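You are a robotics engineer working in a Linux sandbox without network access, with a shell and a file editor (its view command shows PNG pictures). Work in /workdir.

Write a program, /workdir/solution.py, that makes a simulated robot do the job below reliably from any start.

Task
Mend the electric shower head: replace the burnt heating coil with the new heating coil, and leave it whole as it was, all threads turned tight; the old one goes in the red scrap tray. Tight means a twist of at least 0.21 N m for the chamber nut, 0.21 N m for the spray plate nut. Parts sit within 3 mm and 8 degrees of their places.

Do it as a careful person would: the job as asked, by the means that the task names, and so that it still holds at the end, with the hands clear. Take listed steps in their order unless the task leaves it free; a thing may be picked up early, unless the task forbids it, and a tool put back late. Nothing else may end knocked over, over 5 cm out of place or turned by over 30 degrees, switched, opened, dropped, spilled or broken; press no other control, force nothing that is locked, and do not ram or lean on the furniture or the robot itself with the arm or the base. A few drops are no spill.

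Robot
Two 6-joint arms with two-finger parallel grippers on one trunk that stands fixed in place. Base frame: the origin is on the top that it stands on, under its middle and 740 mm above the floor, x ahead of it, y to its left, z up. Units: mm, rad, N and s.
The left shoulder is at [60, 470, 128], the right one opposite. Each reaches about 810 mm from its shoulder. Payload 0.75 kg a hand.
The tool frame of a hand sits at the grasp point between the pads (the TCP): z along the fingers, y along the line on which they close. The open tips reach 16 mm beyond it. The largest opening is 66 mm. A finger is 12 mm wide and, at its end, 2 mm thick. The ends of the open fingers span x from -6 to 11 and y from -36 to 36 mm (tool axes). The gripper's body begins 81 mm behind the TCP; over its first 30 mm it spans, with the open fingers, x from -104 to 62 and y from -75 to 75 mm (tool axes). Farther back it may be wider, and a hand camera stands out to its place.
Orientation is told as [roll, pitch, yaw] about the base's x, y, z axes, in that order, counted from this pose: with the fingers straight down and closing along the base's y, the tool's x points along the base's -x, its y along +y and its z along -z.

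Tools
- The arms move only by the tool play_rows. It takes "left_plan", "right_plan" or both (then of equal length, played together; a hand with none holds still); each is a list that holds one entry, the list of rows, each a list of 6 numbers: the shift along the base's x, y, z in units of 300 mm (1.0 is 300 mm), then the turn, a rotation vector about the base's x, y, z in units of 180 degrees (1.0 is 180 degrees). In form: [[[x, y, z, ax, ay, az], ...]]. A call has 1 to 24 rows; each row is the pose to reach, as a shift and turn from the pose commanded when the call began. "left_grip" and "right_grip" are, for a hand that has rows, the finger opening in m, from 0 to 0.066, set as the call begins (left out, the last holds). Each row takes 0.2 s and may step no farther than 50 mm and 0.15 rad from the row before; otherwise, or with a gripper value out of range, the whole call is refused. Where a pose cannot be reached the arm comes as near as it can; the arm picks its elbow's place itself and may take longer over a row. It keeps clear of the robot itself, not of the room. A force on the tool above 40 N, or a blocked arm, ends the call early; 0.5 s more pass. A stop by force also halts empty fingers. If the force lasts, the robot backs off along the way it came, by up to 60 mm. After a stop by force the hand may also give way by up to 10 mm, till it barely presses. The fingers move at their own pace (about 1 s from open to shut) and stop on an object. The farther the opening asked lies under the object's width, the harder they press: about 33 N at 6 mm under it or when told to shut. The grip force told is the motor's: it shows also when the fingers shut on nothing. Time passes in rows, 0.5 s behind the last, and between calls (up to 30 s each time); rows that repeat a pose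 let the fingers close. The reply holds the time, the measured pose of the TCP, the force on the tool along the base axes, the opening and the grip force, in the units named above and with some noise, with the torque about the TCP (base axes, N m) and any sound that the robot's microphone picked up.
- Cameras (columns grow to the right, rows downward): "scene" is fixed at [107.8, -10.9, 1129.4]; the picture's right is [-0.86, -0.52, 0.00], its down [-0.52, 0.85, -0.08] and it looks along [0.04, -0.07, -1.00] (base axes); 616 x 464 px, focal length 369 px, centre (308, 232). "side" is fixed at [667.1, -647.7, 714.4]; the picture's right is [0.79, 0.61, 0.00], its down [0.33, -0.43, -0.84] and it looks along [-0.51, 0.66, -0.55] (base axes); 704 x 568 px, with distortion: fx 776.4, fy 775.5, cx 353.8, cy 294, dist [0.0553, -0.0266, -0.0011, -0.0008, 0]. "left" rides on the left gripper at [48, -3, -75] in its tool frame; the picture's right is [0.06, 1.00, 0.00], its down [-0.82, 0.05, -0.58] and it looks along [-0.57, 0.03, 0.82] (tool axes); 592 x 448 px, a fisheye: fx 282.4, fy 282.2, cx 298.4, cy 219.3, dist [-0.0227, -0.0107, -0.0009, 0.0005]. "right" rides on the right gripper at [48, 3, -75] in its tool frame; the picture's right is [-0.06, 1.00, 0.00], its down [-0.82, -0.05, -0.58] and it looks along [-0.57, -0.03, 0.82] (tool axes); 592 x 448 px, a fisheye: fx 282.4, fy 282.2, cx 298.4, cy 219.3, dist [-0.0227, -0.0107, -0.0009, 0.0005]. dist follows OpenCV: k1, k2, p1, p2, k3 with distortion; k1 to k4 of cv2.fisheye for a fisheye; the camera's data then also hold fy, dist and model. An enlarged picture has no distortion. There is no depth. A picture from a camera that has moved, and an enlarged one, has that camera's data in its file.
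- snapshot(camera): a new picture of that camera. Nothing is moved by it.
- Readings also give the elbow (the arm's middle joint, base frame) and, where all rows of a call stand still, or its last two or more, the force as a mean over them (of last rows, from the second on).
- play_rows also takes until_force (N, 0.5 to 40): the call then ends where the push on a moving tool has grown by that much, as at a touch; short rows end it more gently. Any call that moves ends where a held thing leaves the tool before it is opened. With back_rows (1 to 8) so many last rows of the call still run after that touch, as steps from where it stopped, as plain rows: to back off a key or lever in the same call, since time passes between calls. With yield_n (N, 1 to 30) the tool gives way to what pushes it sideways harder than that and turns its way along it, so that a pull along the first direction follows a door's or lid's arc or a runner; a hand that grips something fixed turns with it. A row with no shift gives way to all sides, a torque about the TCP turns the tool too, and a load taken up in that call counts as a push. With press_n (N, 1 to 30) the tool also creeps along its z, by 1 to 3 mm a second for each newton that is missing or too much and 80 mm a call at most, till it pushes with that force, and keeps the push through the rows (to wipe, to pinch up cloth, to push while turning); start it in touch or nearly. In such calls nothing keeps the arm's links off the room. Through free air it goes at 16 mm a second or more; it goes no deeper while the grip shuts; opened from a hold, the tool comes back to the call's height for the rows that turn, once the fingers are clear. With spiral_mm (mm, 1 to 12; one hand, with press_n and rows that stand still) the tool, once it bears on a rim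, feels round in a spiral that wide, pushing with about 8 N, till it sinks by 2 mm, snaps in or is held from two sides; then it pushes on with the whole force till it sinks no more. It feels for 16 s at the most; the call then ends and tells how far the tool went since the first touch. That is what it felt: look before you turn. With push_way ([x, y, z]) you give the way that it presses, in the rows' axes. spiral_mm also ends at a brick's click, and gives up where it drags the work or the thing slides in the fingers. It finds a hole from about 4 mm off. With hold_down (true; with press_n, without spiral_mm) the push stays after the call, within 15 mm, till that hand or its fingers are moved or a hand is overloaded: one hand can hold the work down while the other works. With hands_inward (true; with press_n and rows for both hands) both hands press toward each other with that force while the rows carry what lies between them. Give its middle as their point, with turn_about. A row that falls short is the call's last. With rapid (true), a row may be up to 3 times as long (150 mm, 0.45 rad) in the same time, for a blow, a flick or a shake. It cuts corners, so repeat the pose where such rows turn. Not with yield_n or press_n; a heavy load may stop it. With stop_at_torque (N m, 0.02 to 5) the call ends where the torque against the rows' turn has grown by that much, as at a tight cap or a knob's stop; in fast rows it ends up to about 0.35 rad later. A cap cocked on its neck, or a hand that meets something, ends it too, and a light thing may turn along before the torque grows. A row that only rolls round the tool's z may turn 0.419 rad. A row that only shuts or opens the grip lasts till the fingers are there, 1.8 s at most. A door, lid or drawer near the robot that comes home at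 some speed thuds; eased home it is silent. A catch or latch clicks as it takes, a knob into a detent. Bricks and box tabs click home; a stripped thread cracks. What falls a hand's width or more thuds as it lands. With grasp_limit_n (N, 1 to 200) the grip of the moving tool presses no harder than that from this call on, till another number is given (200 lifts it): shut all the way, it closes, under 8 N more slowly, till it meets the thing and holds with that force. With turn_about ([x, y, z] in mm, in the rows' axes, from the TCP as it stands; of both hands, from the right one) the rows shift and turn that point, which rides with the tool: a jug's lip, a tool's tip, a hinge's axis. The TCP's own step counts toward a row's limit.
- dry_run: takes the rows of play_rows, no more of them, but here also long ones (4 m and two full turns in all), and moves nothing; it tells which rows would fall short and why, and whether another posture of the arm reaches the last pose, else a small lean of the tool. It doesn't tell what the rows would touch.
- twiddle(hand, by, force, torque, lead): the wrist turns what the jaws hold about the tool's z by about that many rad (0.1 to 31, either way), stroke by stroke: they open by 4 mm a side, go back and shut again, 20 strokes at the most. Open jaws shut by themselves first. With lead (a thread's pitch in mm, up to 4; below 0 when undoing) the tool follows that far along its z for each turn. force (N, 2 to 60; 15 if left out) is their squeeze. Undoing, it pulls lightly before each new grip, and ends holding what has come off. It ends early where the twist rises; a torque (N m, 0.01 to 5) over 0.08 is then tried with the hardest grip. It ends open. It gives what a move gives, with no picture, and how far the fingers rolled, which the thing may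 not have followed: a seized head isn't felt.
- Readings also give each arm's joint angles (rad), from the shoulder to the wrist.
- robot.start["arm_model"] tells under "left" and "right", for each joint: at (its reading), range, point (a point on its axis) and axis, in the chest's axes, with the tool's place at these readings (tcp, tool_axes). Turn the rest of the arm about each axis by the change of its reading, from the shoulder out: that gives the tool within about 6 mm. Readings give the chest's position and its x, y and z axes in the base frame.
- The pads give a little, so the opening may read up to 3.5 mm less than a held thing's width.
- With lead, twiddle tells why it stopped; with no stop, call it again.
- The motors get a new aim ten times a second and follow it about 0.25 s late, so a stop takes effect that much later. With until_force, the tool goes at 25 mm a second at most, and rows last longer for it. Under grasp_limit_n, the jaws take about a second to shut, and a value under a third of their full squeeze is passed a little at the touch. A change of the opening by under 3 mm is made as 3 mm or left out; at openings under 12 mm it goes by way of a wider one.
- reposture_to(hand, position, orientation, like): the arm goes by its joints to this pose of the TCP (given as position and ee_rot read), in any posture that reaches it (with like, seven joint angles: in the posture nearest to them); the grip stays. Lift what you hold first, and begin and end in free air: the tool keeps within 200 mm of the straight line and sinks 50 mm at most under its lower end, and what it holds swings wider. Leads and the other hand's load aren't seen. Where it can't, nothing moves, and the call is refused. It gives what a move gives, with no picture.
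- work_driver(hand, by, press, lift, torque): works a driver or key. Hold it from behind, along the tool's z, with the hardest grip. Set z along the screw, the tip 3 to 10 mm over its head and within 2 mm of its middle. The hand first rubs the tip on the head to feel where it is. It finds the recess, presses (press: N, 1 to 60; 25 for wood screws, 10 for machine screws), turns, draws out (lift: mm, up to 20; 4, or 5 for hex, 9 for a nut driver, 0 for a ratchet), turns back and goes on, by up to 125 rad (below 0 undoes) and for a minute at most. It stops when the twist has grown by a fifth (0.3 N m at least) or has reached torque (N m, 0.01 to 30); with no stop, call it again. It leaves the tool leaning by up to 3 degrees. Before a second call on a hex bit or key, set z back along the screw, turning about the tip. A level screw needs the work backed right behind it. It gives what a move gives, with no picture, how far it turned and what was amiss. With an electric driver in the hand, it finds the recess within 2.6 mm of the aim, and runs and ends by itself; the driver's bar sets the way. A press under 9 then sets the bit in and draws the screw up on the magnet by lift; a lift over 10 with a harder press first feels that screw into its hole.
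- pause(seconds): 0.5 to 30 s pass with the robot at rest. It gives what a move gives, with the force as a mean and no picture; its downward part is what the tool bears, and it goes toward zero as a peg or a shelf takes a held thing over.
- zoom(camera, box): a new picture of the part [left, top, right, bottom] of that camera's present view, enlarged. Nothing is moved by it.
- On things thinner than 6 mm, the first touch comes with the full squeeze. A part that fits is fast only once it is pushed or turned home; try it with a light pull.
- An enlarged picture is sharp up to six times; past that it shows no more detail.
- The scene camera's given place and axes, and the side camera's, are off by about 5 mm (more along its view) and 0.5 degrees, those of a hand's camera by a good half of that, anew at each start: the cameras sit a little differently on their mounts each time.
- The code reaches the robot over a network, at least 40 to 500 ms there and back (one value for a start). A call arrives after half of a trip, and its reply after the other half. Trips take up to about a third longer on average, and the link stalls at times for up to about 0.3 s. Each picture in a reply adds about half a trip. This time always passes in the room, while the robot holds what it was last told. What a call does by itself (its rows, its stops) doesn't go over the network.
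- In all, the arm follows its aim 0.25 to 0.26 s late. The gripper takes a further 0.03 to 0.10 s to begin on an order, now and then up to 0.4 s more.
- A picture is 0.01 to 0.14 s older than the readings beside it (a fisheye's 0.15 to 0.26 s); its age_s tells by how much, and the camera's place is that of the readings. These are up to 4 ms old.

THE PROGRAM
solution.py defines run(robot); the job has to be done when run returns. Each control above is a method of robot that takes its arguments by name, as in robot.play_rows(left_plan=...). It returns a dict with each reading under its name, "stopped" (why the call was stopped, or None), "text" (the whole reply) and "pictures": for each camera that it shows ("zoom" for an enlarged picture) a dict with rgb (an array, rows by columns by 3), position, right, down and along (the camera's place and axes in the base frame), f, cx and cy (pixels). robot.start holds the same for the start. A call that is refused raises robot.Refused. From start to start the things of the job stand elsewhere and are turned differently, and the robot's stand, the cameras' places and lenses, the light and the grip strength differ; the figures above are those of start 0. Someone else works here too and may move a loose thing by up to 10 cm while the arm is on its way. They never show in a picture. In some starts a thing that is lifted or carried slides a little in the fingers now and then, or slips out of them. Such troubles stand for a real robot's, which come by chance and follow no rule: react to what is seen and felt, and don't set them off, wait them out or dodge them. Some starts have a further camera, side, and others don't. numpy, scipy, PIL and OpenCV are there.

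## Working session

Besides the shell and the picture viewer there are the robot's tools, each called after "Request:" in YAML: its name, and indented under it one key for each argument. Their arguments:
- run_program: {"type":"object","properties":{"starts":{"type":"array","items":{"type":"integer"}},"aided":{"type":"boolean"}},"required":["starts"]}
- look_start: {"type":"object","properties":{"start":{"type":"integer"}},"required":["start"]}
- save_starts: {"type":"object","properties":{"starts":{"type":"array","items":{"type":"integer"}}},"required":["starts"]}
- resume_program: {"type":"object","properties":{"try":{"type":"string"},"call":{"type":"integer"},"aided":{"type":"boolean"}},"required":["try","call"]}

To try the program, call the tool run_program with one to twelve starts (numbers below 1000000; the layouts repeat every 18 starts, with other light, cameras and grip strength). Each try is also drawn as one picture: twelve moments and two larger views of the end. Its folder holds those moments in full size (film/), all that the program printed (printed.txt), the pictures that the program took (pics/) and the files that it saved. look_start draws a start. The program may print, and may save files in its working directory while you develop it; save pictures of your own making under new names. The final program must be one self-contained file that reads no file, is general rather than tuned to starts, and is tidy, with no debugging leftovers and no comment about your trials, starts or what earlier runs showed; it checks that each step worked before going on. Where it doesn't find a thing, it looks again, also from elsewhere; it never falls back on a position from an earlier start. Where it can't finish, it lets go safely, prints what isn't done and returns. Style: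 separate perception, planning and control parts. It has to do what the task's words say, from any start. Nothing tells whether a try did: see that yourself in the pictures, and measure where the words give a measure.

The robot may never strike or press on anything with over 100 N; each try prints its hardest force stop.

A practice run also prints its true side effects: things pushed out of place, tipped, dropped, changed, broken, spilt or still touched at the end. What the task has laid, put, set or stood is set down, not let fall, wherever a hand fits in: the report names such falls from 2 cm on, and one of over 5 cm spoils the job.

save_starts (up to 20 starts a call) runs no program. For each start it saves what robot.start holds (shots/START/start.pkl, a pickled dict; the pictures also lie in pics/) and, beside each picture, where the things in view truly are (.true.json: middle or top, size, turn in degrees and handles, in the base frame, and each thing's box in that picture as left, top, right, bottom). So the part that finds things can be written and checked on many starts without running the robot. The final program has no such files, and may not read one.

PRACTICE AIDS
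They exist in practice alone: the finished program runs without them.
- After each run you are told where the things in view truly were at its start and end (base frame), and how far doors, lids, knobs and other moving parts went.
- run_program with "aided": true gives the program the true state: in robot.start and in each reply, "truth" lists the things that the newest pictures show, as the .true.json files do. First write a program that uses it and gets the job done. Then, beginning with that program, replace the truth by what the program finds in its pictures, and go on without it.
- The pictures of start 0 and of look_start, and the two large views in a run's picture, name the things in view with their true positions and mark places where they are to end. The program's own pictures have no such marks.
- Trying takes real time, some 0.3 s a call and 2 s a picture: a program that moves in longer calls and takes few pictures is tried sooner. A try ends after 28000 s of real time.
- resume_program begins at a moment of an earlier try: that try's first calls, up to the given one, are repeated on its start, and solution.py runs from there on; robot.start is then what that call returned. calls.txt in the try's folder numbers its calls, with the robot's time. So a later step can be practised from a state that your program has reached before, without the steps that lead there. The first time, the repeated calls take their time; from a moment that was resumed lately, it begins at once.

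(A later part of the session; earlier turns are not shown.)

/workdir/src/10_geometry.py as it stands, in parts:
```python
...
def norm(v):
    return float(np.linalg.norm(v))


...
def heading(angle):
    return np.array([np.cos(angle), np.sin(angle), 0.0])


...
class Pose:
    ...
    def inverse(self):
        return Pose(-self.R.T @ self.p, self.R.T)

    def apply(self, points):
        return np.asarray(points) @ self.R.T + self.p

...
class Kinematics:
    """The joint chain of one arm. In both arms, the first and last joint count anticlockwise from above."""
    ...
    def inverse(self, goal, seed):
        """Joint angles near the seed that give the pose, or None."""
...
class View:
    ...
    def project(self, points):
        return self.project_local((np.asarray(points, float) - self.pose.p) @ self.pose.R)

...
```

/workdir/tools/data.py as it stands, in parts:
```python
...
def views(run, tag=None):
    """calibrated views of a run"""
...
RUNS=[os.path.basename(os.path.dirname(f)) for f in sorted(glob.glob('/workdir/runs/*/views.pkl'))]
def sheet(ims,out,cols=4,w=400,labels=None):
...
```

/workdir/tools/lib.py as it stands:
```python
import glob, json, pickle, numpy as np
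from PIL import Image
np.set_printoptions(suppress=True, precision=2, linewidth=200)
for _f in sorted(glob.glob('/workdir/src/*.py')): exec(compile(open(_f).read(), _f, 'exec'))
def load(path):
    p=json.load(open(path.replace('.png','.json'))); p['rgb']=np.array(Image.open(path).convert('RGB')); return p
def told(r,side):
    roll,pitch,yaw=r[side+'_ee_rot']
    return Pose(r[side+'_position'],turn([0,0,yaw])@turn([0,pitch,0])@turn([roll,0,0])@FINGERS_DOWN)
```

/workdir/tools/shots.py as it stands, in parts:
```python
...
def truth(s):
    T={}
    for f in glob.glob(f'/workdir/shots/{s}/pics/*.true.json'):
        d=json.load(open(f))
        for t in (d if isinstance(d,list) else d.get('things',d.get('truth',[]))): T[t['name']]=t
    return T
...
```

View /workdir/v/a.png

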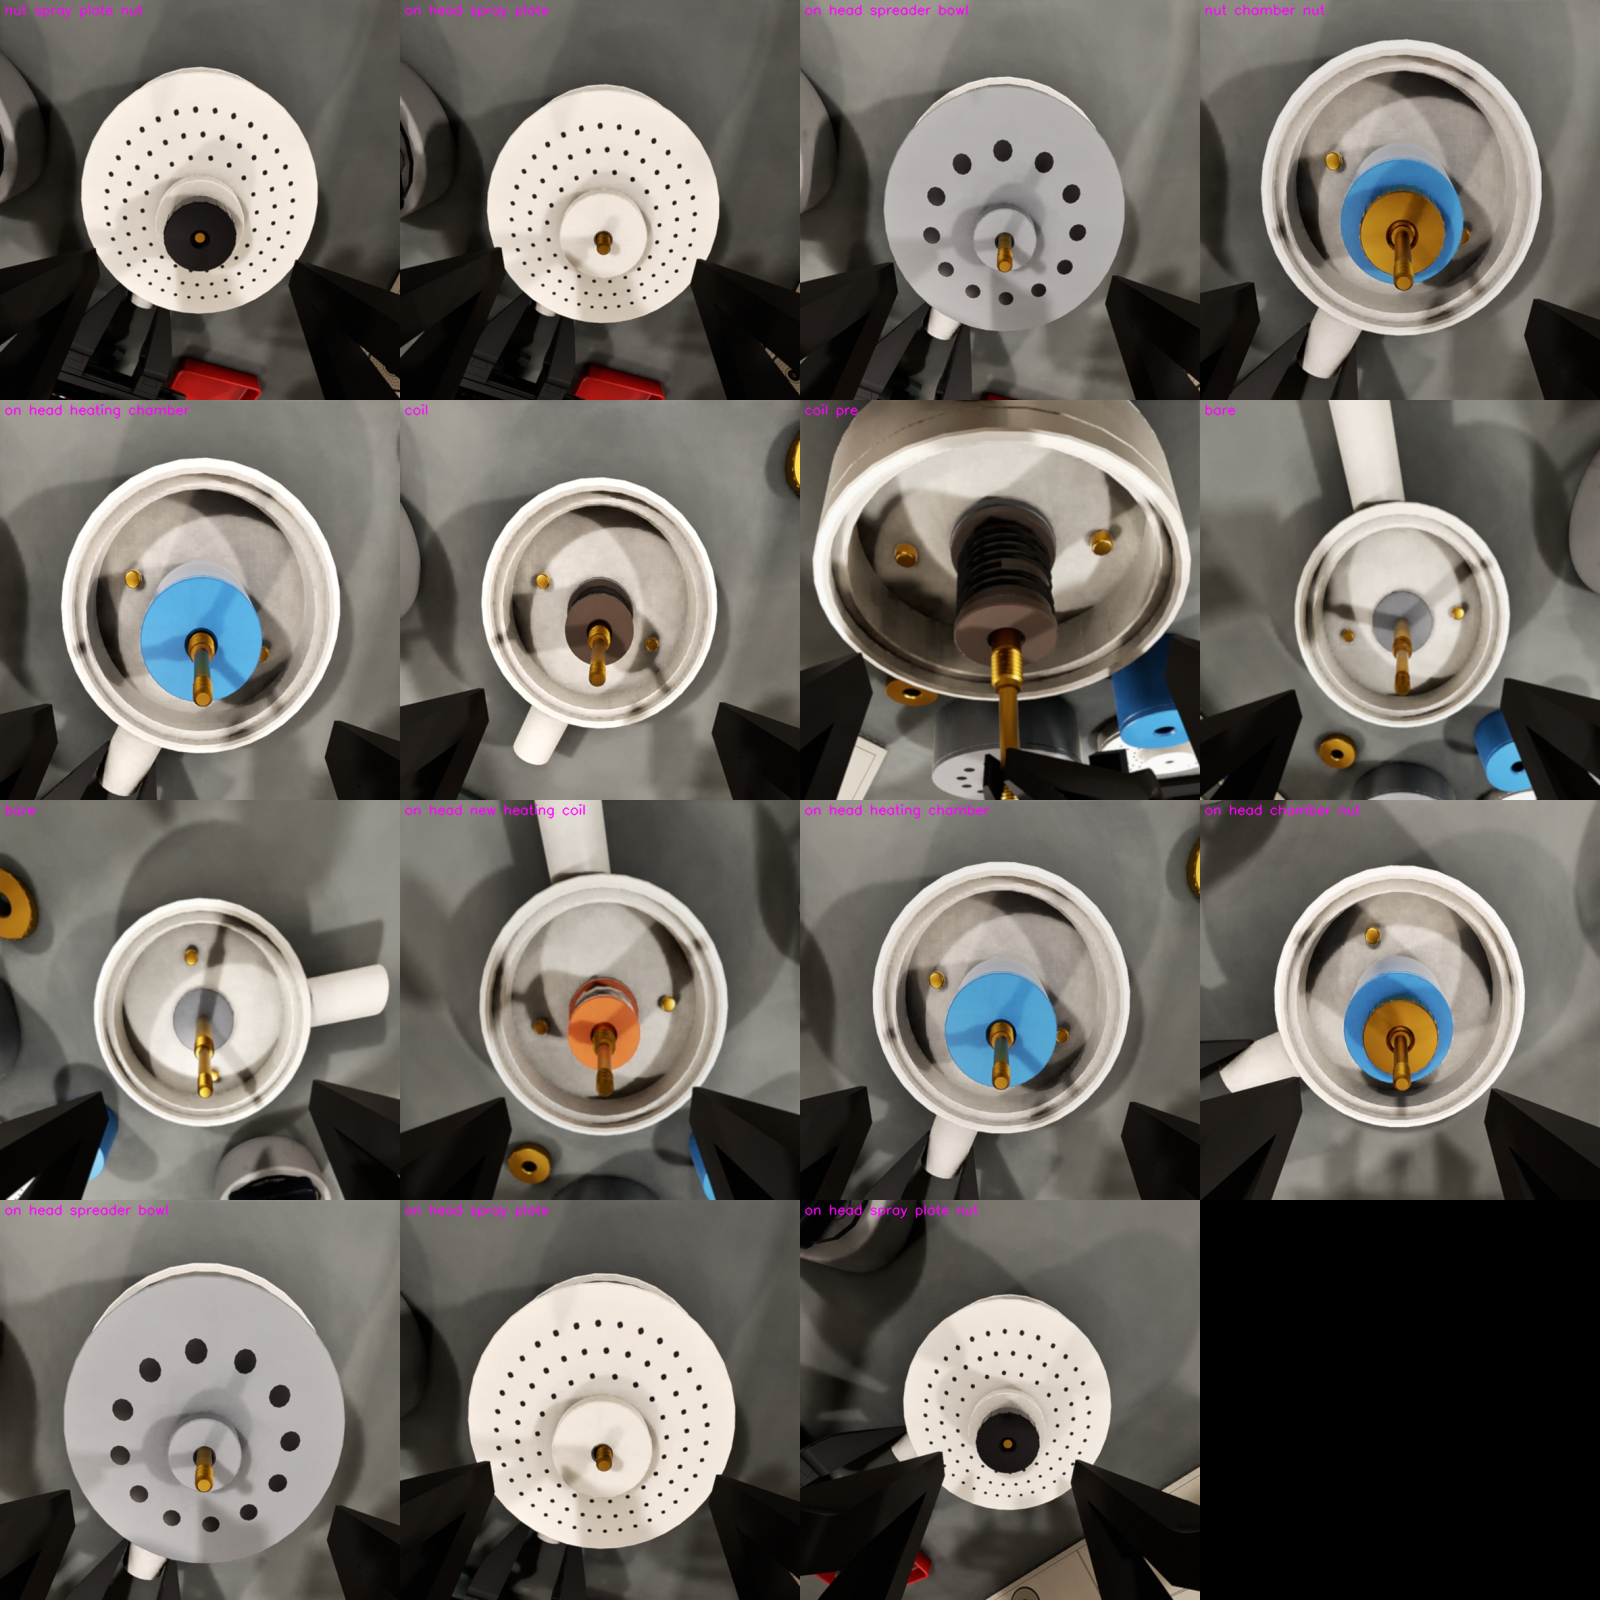

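View /workdir/v/b.png

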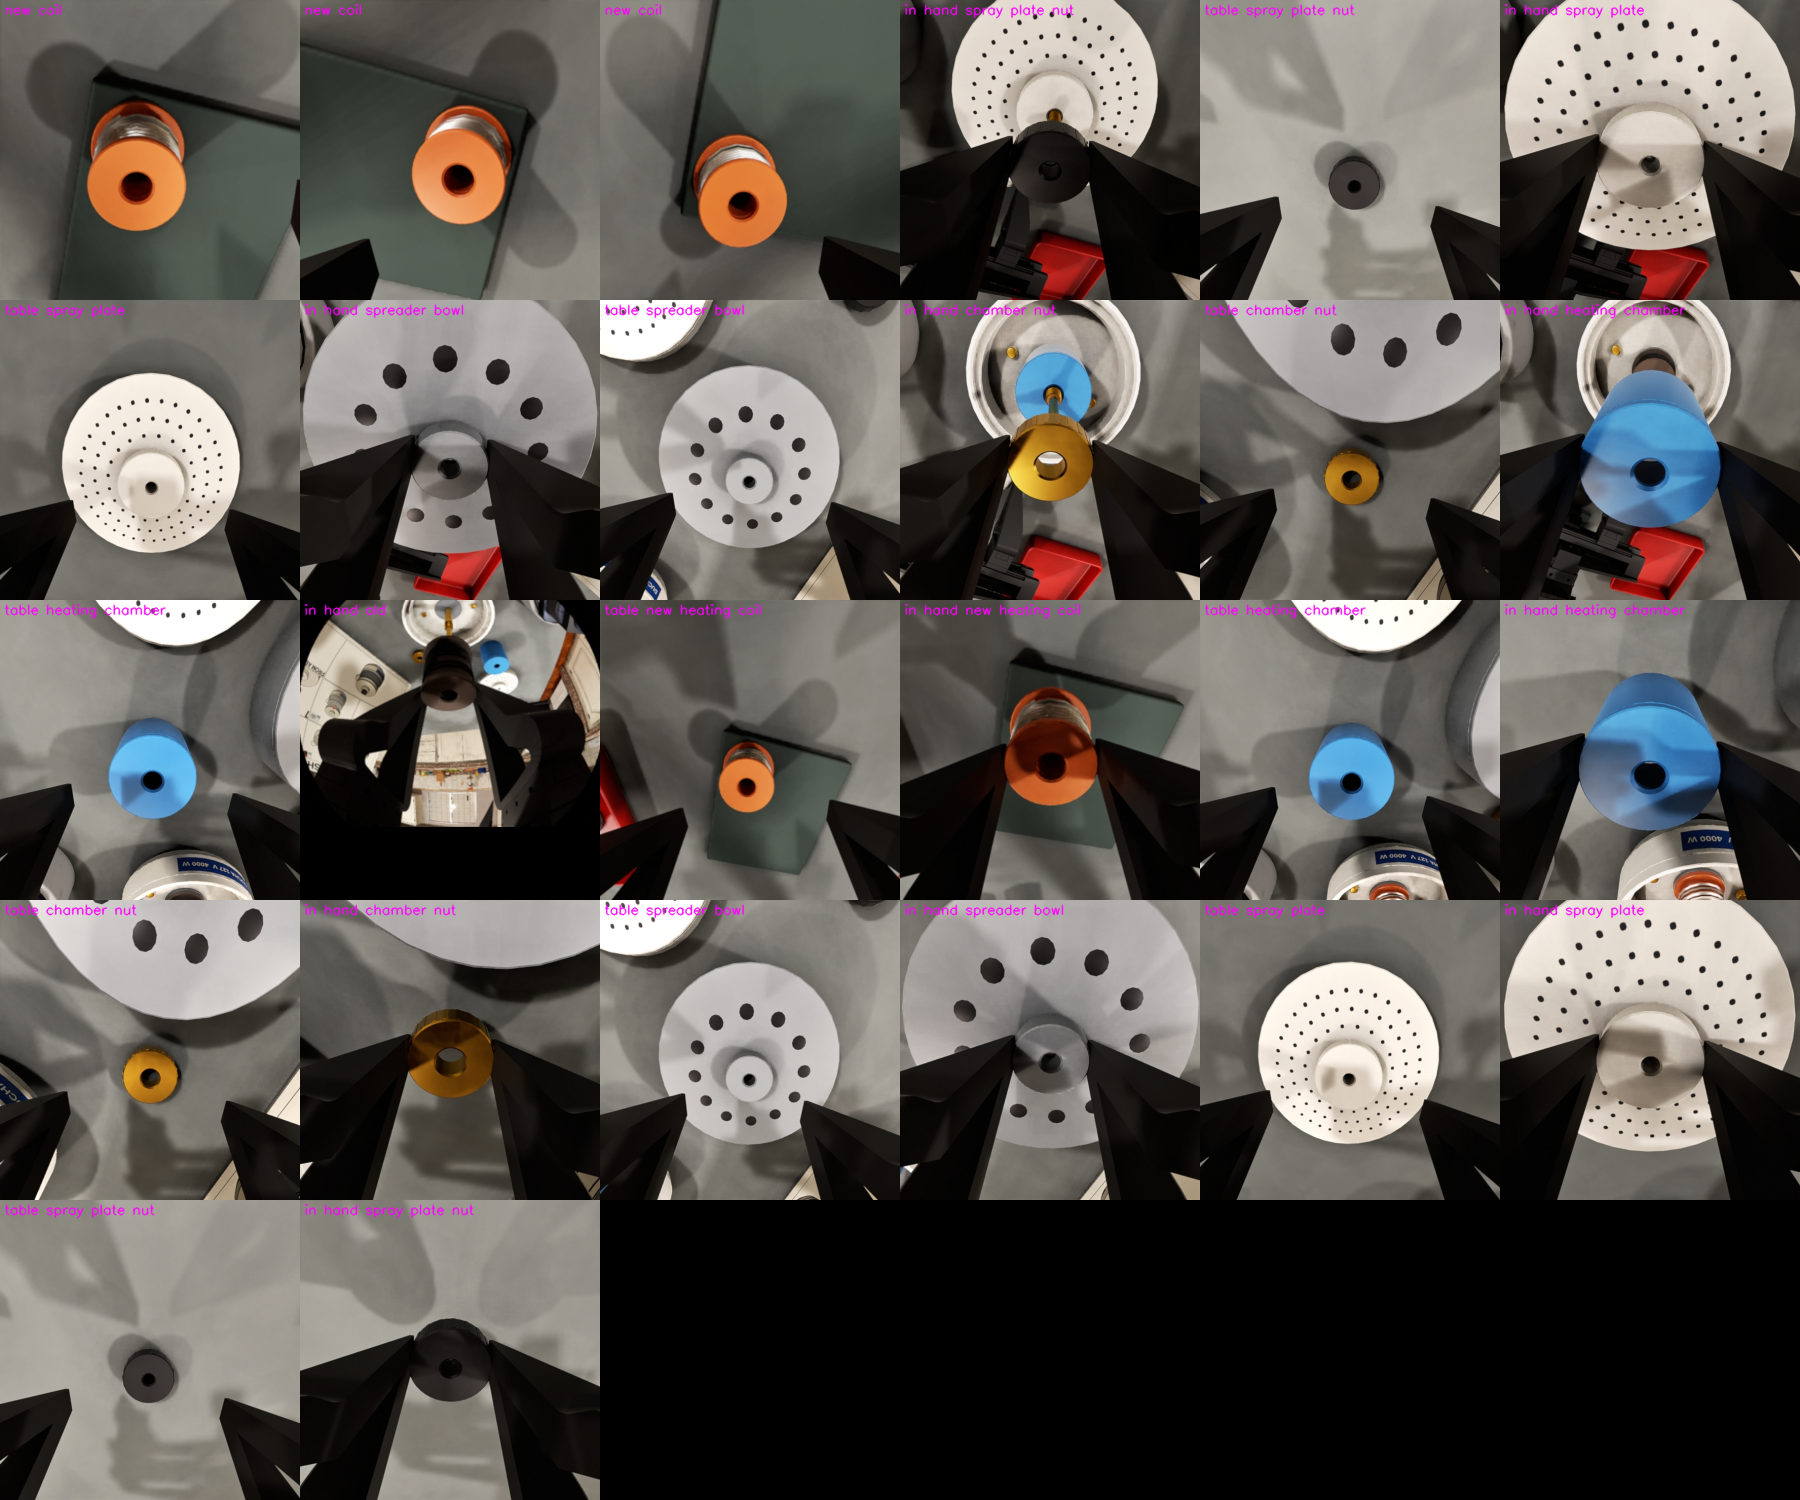

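```bash
cd /workdir; python3 -c "
exec(open('tools/data.py').read())
for r in RUNS:
    L=pickle.load(open(f'runs/{r}/log.pkl','rb')); last={t['name']:(0,t) for t in L['start'].get('truth',[])}
    out=[]
    for n,name,kw,rep in L['log']:
        for t in rep.get('truth') or []:
            k=t['name']
            if k in last and 'centre' in t:
                d=norm(np.array(t['centre'])-last[k][1]['centre'])
                hands=[norm(np.array(rep[s+'_position'])-t['centre']) for s in('left','right') if s+'_position' in rep]
                if d>6 and hands and min(hands)>130: out.append((n,k,last[k][0],last[k][1]['centre'],t['centre'],round(min(hands))))
            last[k]=(n,t)
    print(r,out[:6])
V=[v for r in RUNS for v in views(r,['overview'])]
sheet([v.rgb for v in V],'v/a.png',5,380,[v.run+v.side for v in V])
sheet([load(glob.glob(f'runs/{r}/pics/00[1-9]_scene.png')[0])['rgb'] for r in RUNS],'v/b.png',3,616,RUNS)
"
```

```text
023_start0 []
023_start2 []
023_start3 []
023_start4 []
023_start8 []
024_start0 []
024_start1 []
024_start3 []
024_start5 []
```

View /workdir/v/a.png

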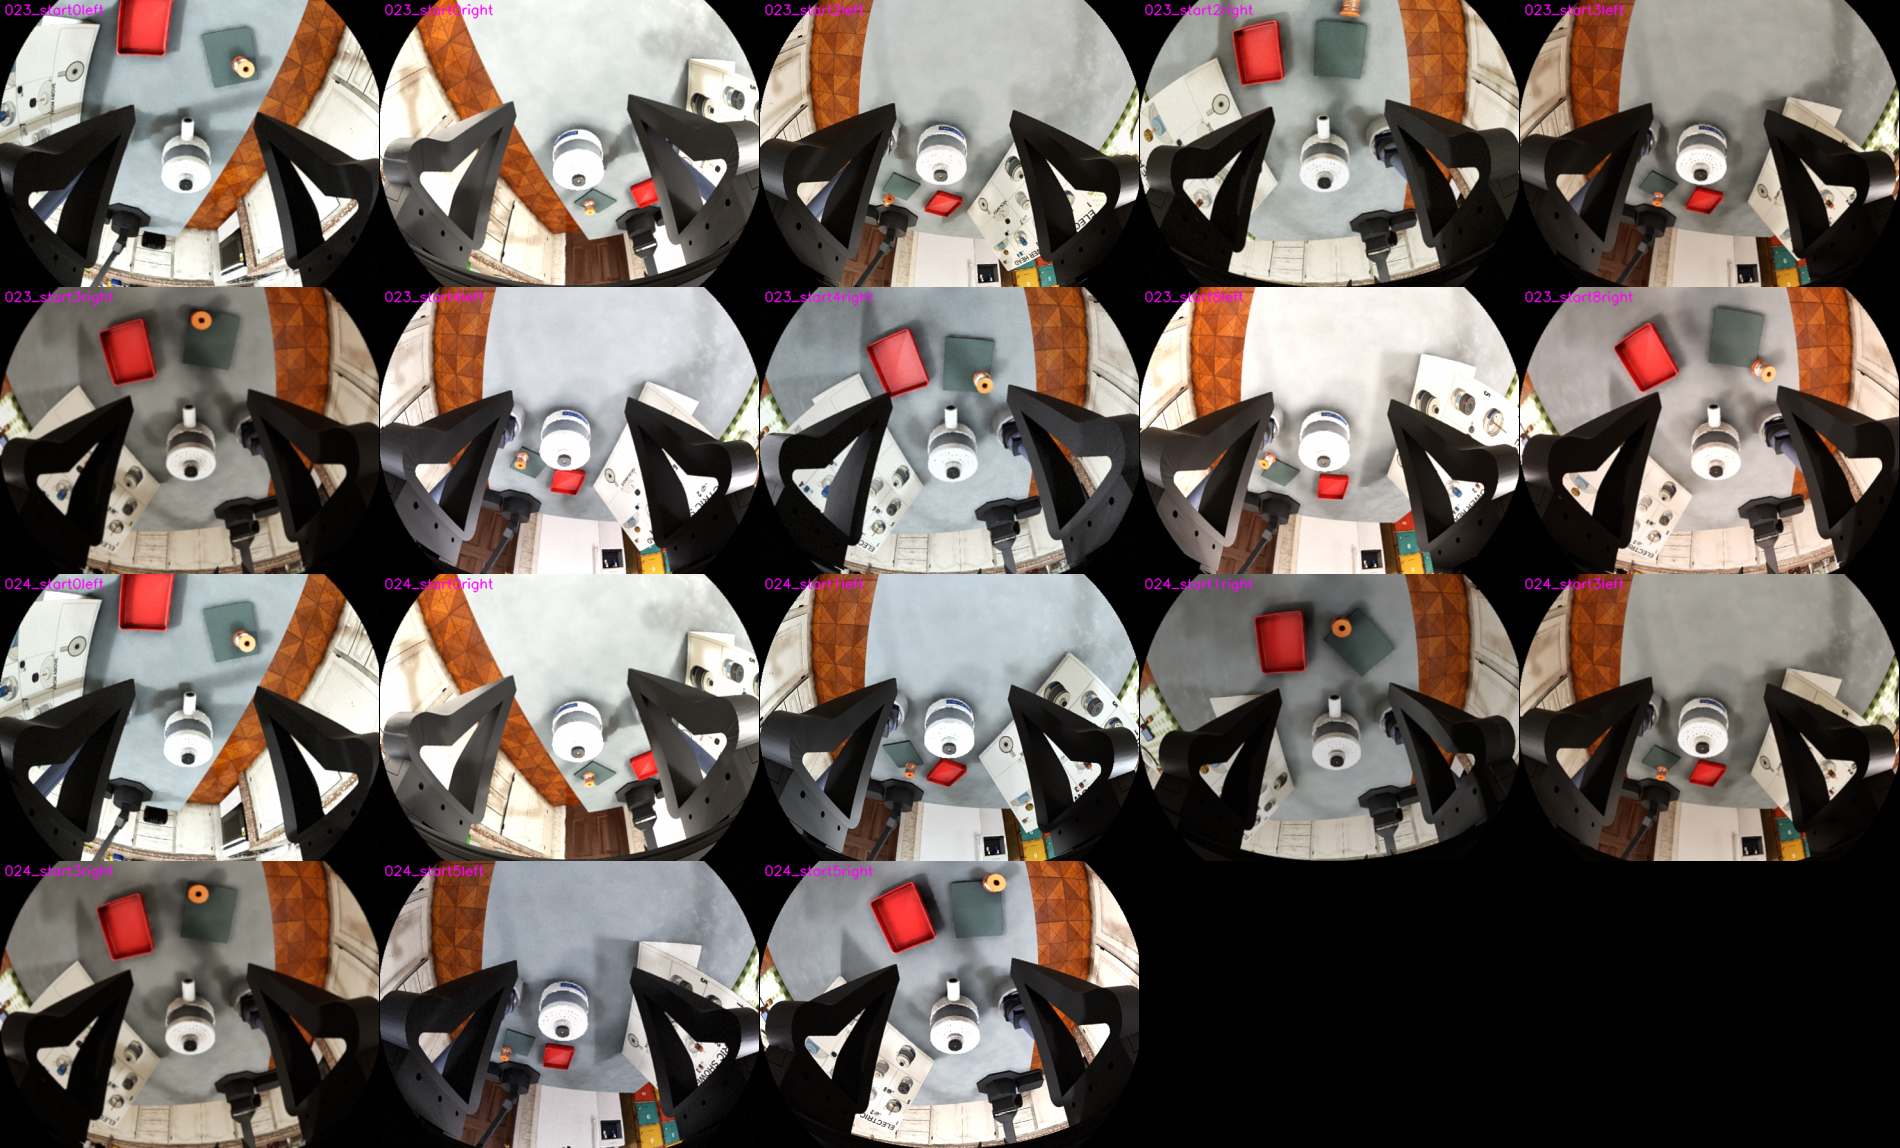

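View /workdir/v/b.png

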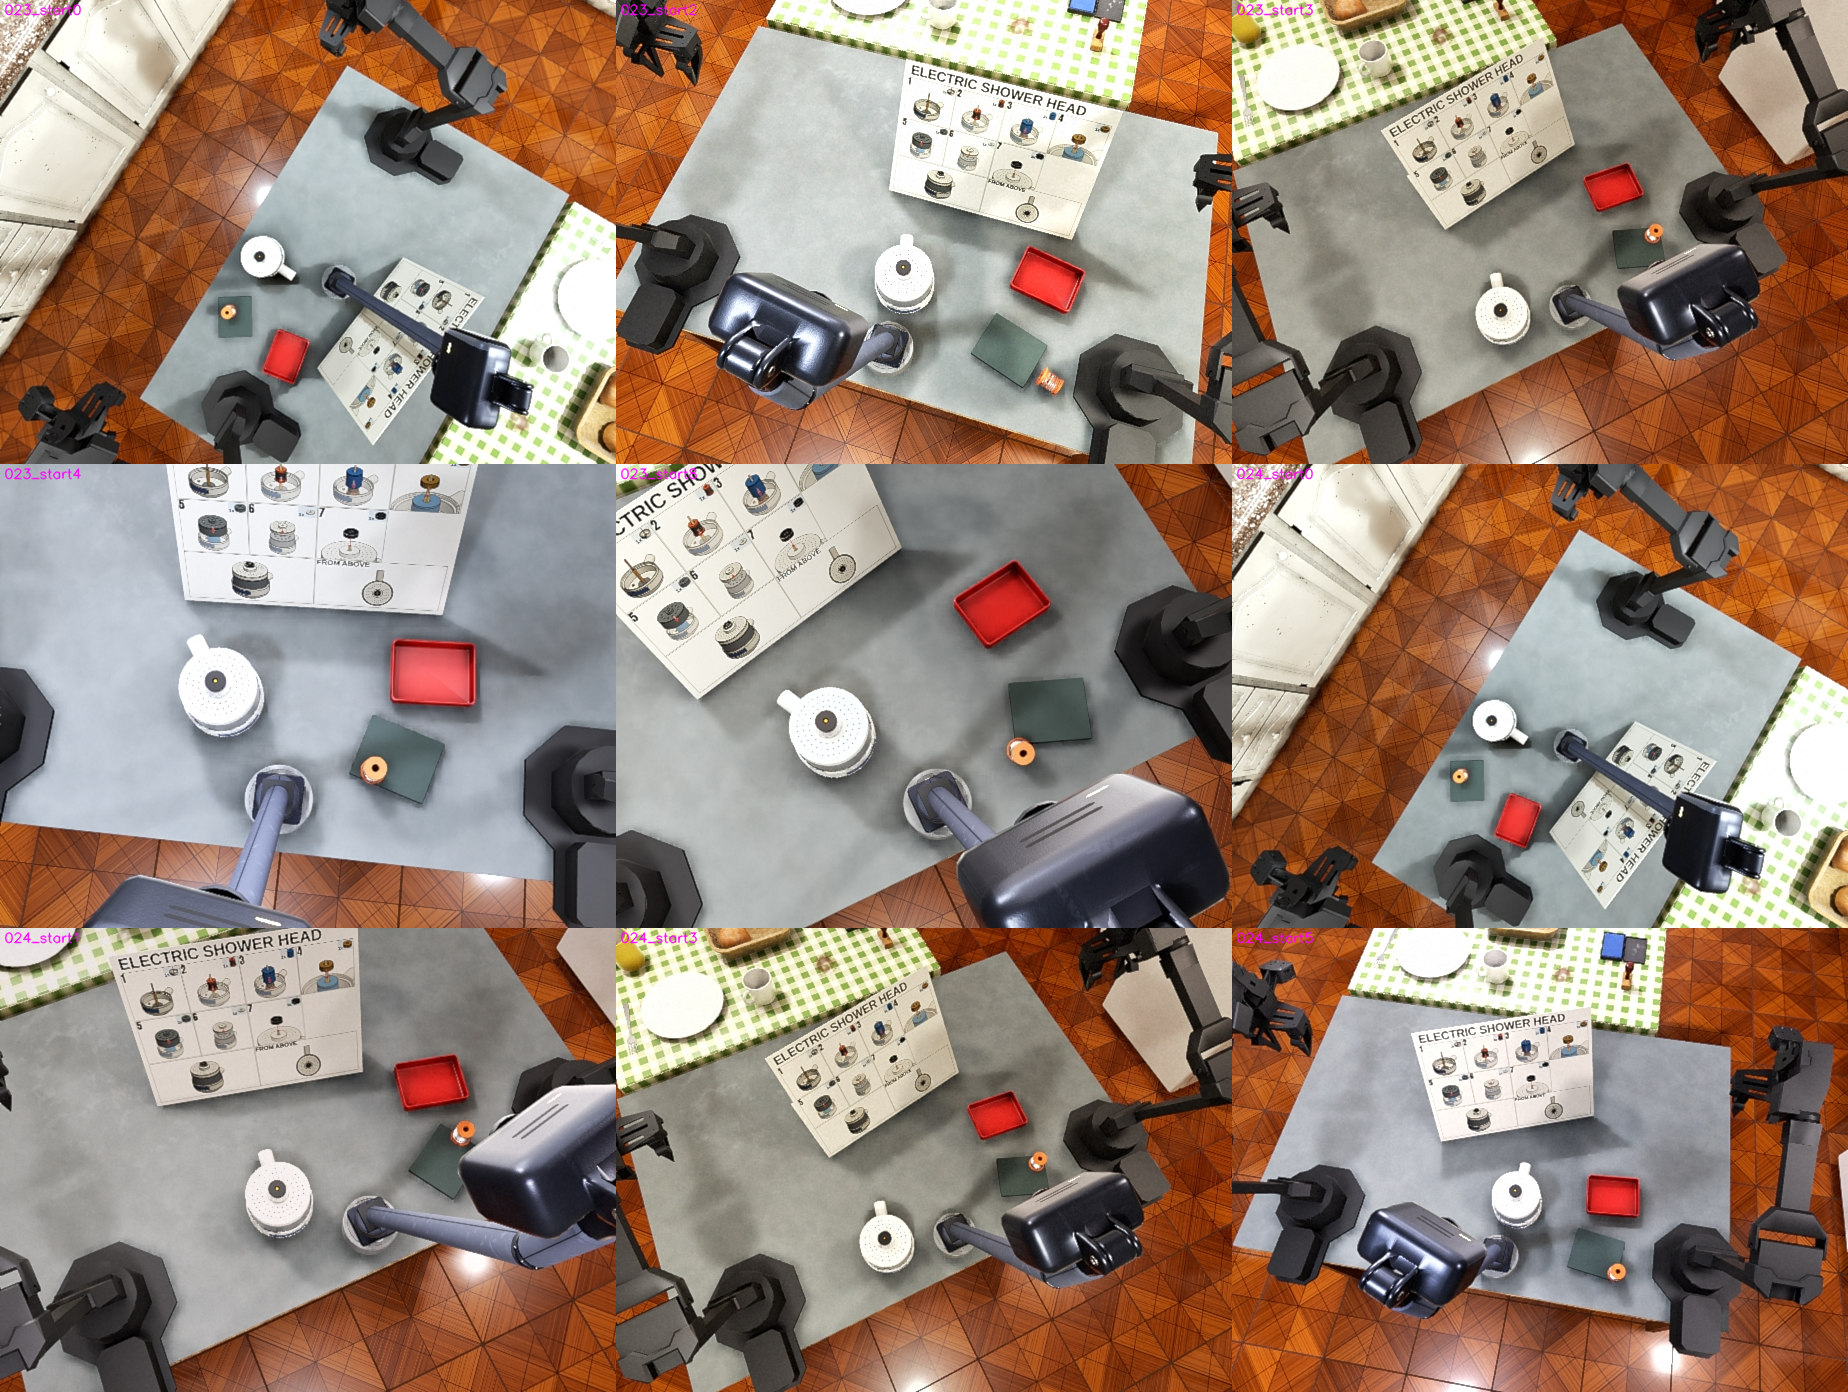

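```bash
cd /workdir; python3 -c "
exec(open('tools/data.py').read())
for r in RUNS:
    L=pickle.load(open(f'runs/{r}/log.pkl','rb')); held={}; out=[]
    for n,name,kw,rep in L['log']:
        if 'left_position' not in rep: continue
        if any(w in rep['text'] for w in('thud','left the tool','slid')): out.append((n,[l[:60] for l in rep['text'].split('\n') if any(w in l for w in('thud','left the tool','slid'))]))
        for s in('left','right'):
            T=told(rep,s)
            for t in rep.get('truth') or []:
                if 'centre' not in t or any(k in t['name'] for k in('body','tray','board','leaf')): continue
                l=T.inverse().apply(t['centre']); k=(s,t['name'])
                if rep[s+'_gripper_force']>5 and norm(l)<45 and abs(rep[s+'_width']-{'spray plate nut':28,'spray plate':38,'spreader bowl':26.6,'chamber nut':30,'heating chamber':48}.get(t['name'],31))<2 and ('nut' in t['name'])==(norm(l)<17 and 'plate'!=t['name'][-5:]) :
                    if k in held and n-held[k][0]<4 and norm(l-held[k][1])>2.6: out.append((n,t['name'],(l-held[k][1]).round(1).tolist()))
                    held[k]=(n,l)
    print(r,out[:12])
print(Kinematics(L['start']['arm_model']['left'],np.array([0,0,128.])).limits)
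"; cat > tools/prof.py <<'EOF'
exec(open('/workdir/tools/data.py').read())
def rect(v,c,z,half,step=0.2):
    a=np.arange(-half,half+step/2,step); X,Y=np.meshgrid(a,a)
    px=v.project(np.stack([X+c[0],Y+c[1],np.full_like(X,z)],-1)).astype(np.float32)
    return cv2.remap(v.rgb,px[...,0],px[...,1],cv2.INTER_LINEAR)
EOF
python3 -c "
exec(open('tools/prof.py').read())
ims=[];lab=[]
V=views('024_start3')
for tag,name,z,half in [('table spray plate nut','spray plate nut',14,20),('table chamber nut','chamber nut',11.5,20),('table new','new heating coil',49,20),('table heating chamber','heating chamber',50,30),('table spreader bowl','spreader bowl',55,20),('table spray plate','spray plate',26,25),('coil','burnt heating coil',65,20),('bare','shower head body',55,65)]:
    v=[v for v in V if v.tag==tag or (tag=='table new' and v.tag.startswith(tag))][0]; t=v.truth[name]; c=np.array(t['centre'],float)
    if 'body' in name: c=c-23*heading(np.radians(t['yaw']+90))
    print(name,t['size'],t['foot_top_z'])
    im=rect(v,c,z,half,half/225)
    for r in range(5,half,5): cv2.line(im,(225+int(r*225/half),220),(225+int(r*225/half),230),(0,255,0),1);cv2.line(im,(225-int(r*225/half),220),(225-int(r*225/half),230),(0,255,0),1)
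    ims.append(im);lab.append(name)
sheet(ims,'v/a.png',4,451,lab)
"
```

```text
023_start0 [(121, 'spray plate nut', [7.4, 6.9, -0.1]), (124, 'spray plate nut', [-6.0, -3.3, -2.1]), (126, 'spray plate nut', [5.2, 3.2, -0.2]), (133, 'spray plate nut', [5.1, 2.6, -0.3]), (139, 'spray plate nut', [6.4, 3.1, 0.6]), (142, 'spray plate nut', [-8.0, -2.7, 1.6]), (144, 'spray plate nut', [5.1, 2.9, -0.0]), (151, 'spray plate nut', [5.7, 3.1, 0.8]), (154, 'spray plate nut', [-5.5, -2.8, -0.6]), (156, 'spray plate nut', [5.6, 2.3, -0.4]), (159, 'spray plate nut', [-4.3, -2.0, -0.5]), (161, 'spray plate nut', [5.1, 2.2, 0.0])]
023_start2 [(42, 'spray plate nut', [3.8, -11.2, 0.3]), (124, 'spray plate nut', [-5.3, 5.8, -0.4]), (131, 'spray plate nut', [-1.4, 4.4, -0.4]), (134, 'spray plate nut', [2.2, -4.3, -1.0]), (136, 'spray plate nut', [-1.8, 4.0, -0.0]), (139, 'spray plate nut', [1.4, -4.5, -0.7]), (141, 'spray plate nut', [-1.3, 4.6, -0.1]), (148, 'spray plate nut', [-2.2, 3.9, -0.3]), (151, 'spray plate nut', [2.5, -3.9, -0.2]), (153, 'spray plate nut', [-2.2, 4.4, -0.1]), (159, 'spray plate nut', [-1.4, 4.6, 0.7]), (162, 'spray plate nut', [2.3, -4.4, -2.4])]
023_start3 [(39, 'spray plate nut', [-4.0, -1.6, 0.8]), (120, 'spray plate nut', [0.9, 2.4, -0.7]), (179, 'spray plate nut', [0.1, 2.8, 0.1])]
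023_start4 [(39, 'spray plate nut', [-3.8, -2.5, -0.9]), (176, 'spray plate nut', [-0.3, -1.7, 3.2]), (197, 'spray plate', [0.7, -2.7, 2.2]), (214, ['stopped in row 14 (left hand): the held thing left the tool;'])]
023_start8 [(41, 'spray plate nut', [-0.9, -2.8, 0.1])]
024_start0 [(120, 'spray plate nut', [7.6, 6.4, -0.4]), (126, 'spray plate nut', [5.2, 3.4, -0.1]), (132, 'spray plate nut', [5.9, 2.9, -0.3]), (139, 'spray plate nut', [6.3, 2.4, 0.0]), (146, 'spray plate nut', [6.3, 2.5, -0.2]), (152, 'spray plate nut', [5.7, 2.4, -0.2]), (158, 'spray plate nut', [4.6, 2.6, -0.7]), (165, 'spray plate nut', [4.5, 2.5, 0.2]), (180, 'spray plate nut', [-2.6, 1.5, -0.0]), (249, 'chamber nut', [-6.0, -2.1, 0.2]), (259, 'chamber nut', [-4.9, -2.5, -0.6]), (261, 'chamber nut', [5.5, 2.6, -0.4])]
024_start1 [(39, 'spray plate nut', [-2.9, 8.6, 0.7]), (123, 'spray plate', [0.9, -3.2, -0.3]), (137, 'spray plate nut', [1.5, -3.5, -0.6]), (143, 'spray plate nut', [1.6, -3.4, -0.4]), (149, 'spray plate nut', [1.5, -3.7, 0.7]), (156, 'spray plate nut', [2.2, -3.9, -0.3]), (162, 'spray plate nut', [1.7, -3.5, -0.4]), (214, 'spreader bowl', [1.5, 1.6, -1.4]), (264, 'chamber nut', [1.6, -3.6, -0.8]), (270, 'chamber nut', [1.5, -3.4, -1.0]), (273, 'chamber nut', [-1.5, 3.8, -0.4]), (275, 'chamber nut', [1.7, -3.7, -0.6])]
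024_start3 [(40, 'spray plate nut', [-3.9, -1.9, -0.0]), (123, 'spray plate nut', [0.0, 3.5, -0.6]), (163, 'spray plate nut', [-1.5, -2.2, -0.9]), (178, 'spray plate nut', [-0.9, -2.3, -2.0]), (179, 'spray plate nut', [0.7, 2.4, 0.9]), (201, 'spray plate', [-0.2, -2.6, -1.3]), (256, 'chamber nut', [-2.1, -1.7, 0.1]), (359, 'burnt heating coil', [3.7, 0.0, 0.8]), (365, 'burnt heating coil', [2.2, -3.7, -1.7]), (366, 'burnt heating coil', [0.5, 3.2, 0.2]), (398, 'new heating coil', [1.4, 2.8, 0.8]), (630, 'spray plate nut', [-0.9, 6.7, 0.4])]
024_start5 [(40, 'spray plate nut', [-2.6, -4.8, 0.1]), (121, 'spray plate nut', [1.1, 3.2, 0.2]), (141, 'spray plate nut', [-1.5, -2.2, -2.7]), (243, 'chamber nut', [0.8, 3.3, -0.6])]
[[-3.05  3.05]
 [-1.82  1.22]
 [ 0.03  3.11]
 [-3.05  3.05]
 [-1.83  2.2 ]
 [-3.05  3.05]]
spray plate nut [30.0, 29.0, 14.0] [0.0, 14.0]
chamber nut [32.0, 30.0, 12.0] [0.0, 12.0]
new heating coil [38.0, 36.0, 40.0] [9.0, 49.0]
heating chamber [49.0, 49.0, 50.0] [0.0, 50.0]
spreader bowl [110.0, 110.0, 55.0] [0.0, 55.0]
spray plate [110.0, 110.0, 26.0] [0.0, 26.0]
burnt heating coil [38.0, 36.0, 40.0] [25.0, 65.0]
shower head body [120.0, 166.0, 128.0] [0.0, 128.0]
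```

View /workdir/v/a.png

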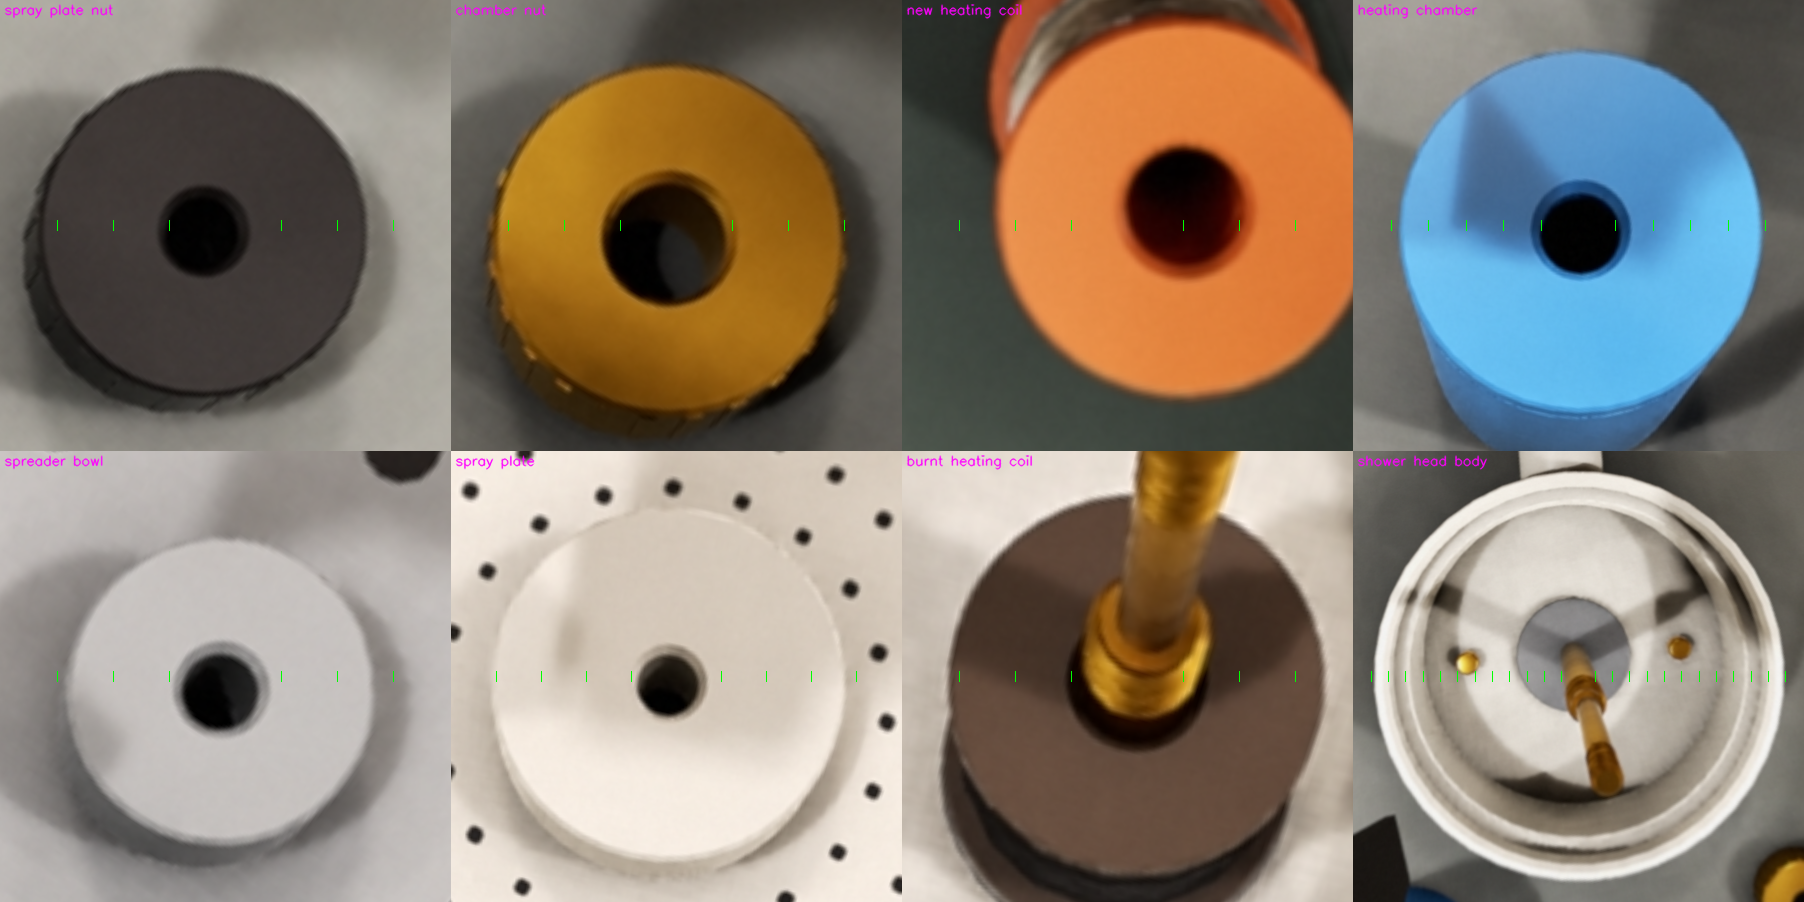

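```bash
cd /workdir; python3 -c "
exec(open('tools/prof.py').read())
V=[v for r in ['023_start2','023_start8','023_start0','023_start4','024_start5','024_start1'] for v in views(r,'new coil')]
sheet([v.rgb for v in V[:6]]+[v.rgb for v in V[6::2]],'v/a.png',4,450,[v.run for v in V[:6]+V[6::2]])
for v in V[::3]: print(v.run,{k:x for k,x in v.truth['new heating coil'].items() if k not in('box','n')})
"
```

```text
023_start2 {'name': 'new heating coil', 'centre': [30.0, -317.0, 17.0], 'size': [38.0, 36.0, 40.0], 'yaw': 170.0, 'tilt': 93, 'foot_top_z': [-7.0, 42.0]}
023_start8 {'name': 'new heating coil', 'centre': [17.0, -149.0, 25.0], 'size': [38.0, 36.0, 40.0], 'yaw': 35.0, 'tilt': 19, 'foot_top_z': [-3.0, 52.0]}
023_start0 {'name': 'new heating coil', 'centre': [232.0, 243.0, 29.0], 'size': [38.0, 36.0, 40.0], 'yaw': 145.0, 'tilt': 0, 'foot_top_z': [9.0, 49.0]}
023_start4 {'name': 'new heating coil', 'centre': [59.0, -136.0, 29.0], 'size': [38.0, 36.0, 40.0], 'yaw': -122.0, 'tilt': 0, 'foot_top_z': [9.0, 49.0]}
024_start5 {'name': 'new heating coil', 'centre': [11.0, -281.0, 29.0], 'size': [38.0, 36.0, 40.0], 'yaw': 168.0, 'tilt': 0, 'foot_top_z': [9.0, 49.0]}
024_start1 {'name': 'new heating coil', 'centre': [88.0, -242.0, 29.0], 'size': [38.0, 36.0, 40.0], 'yaw': 135.0, 'tilt': 0, 'foot_top_z': [9.0, 49.0]}
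```

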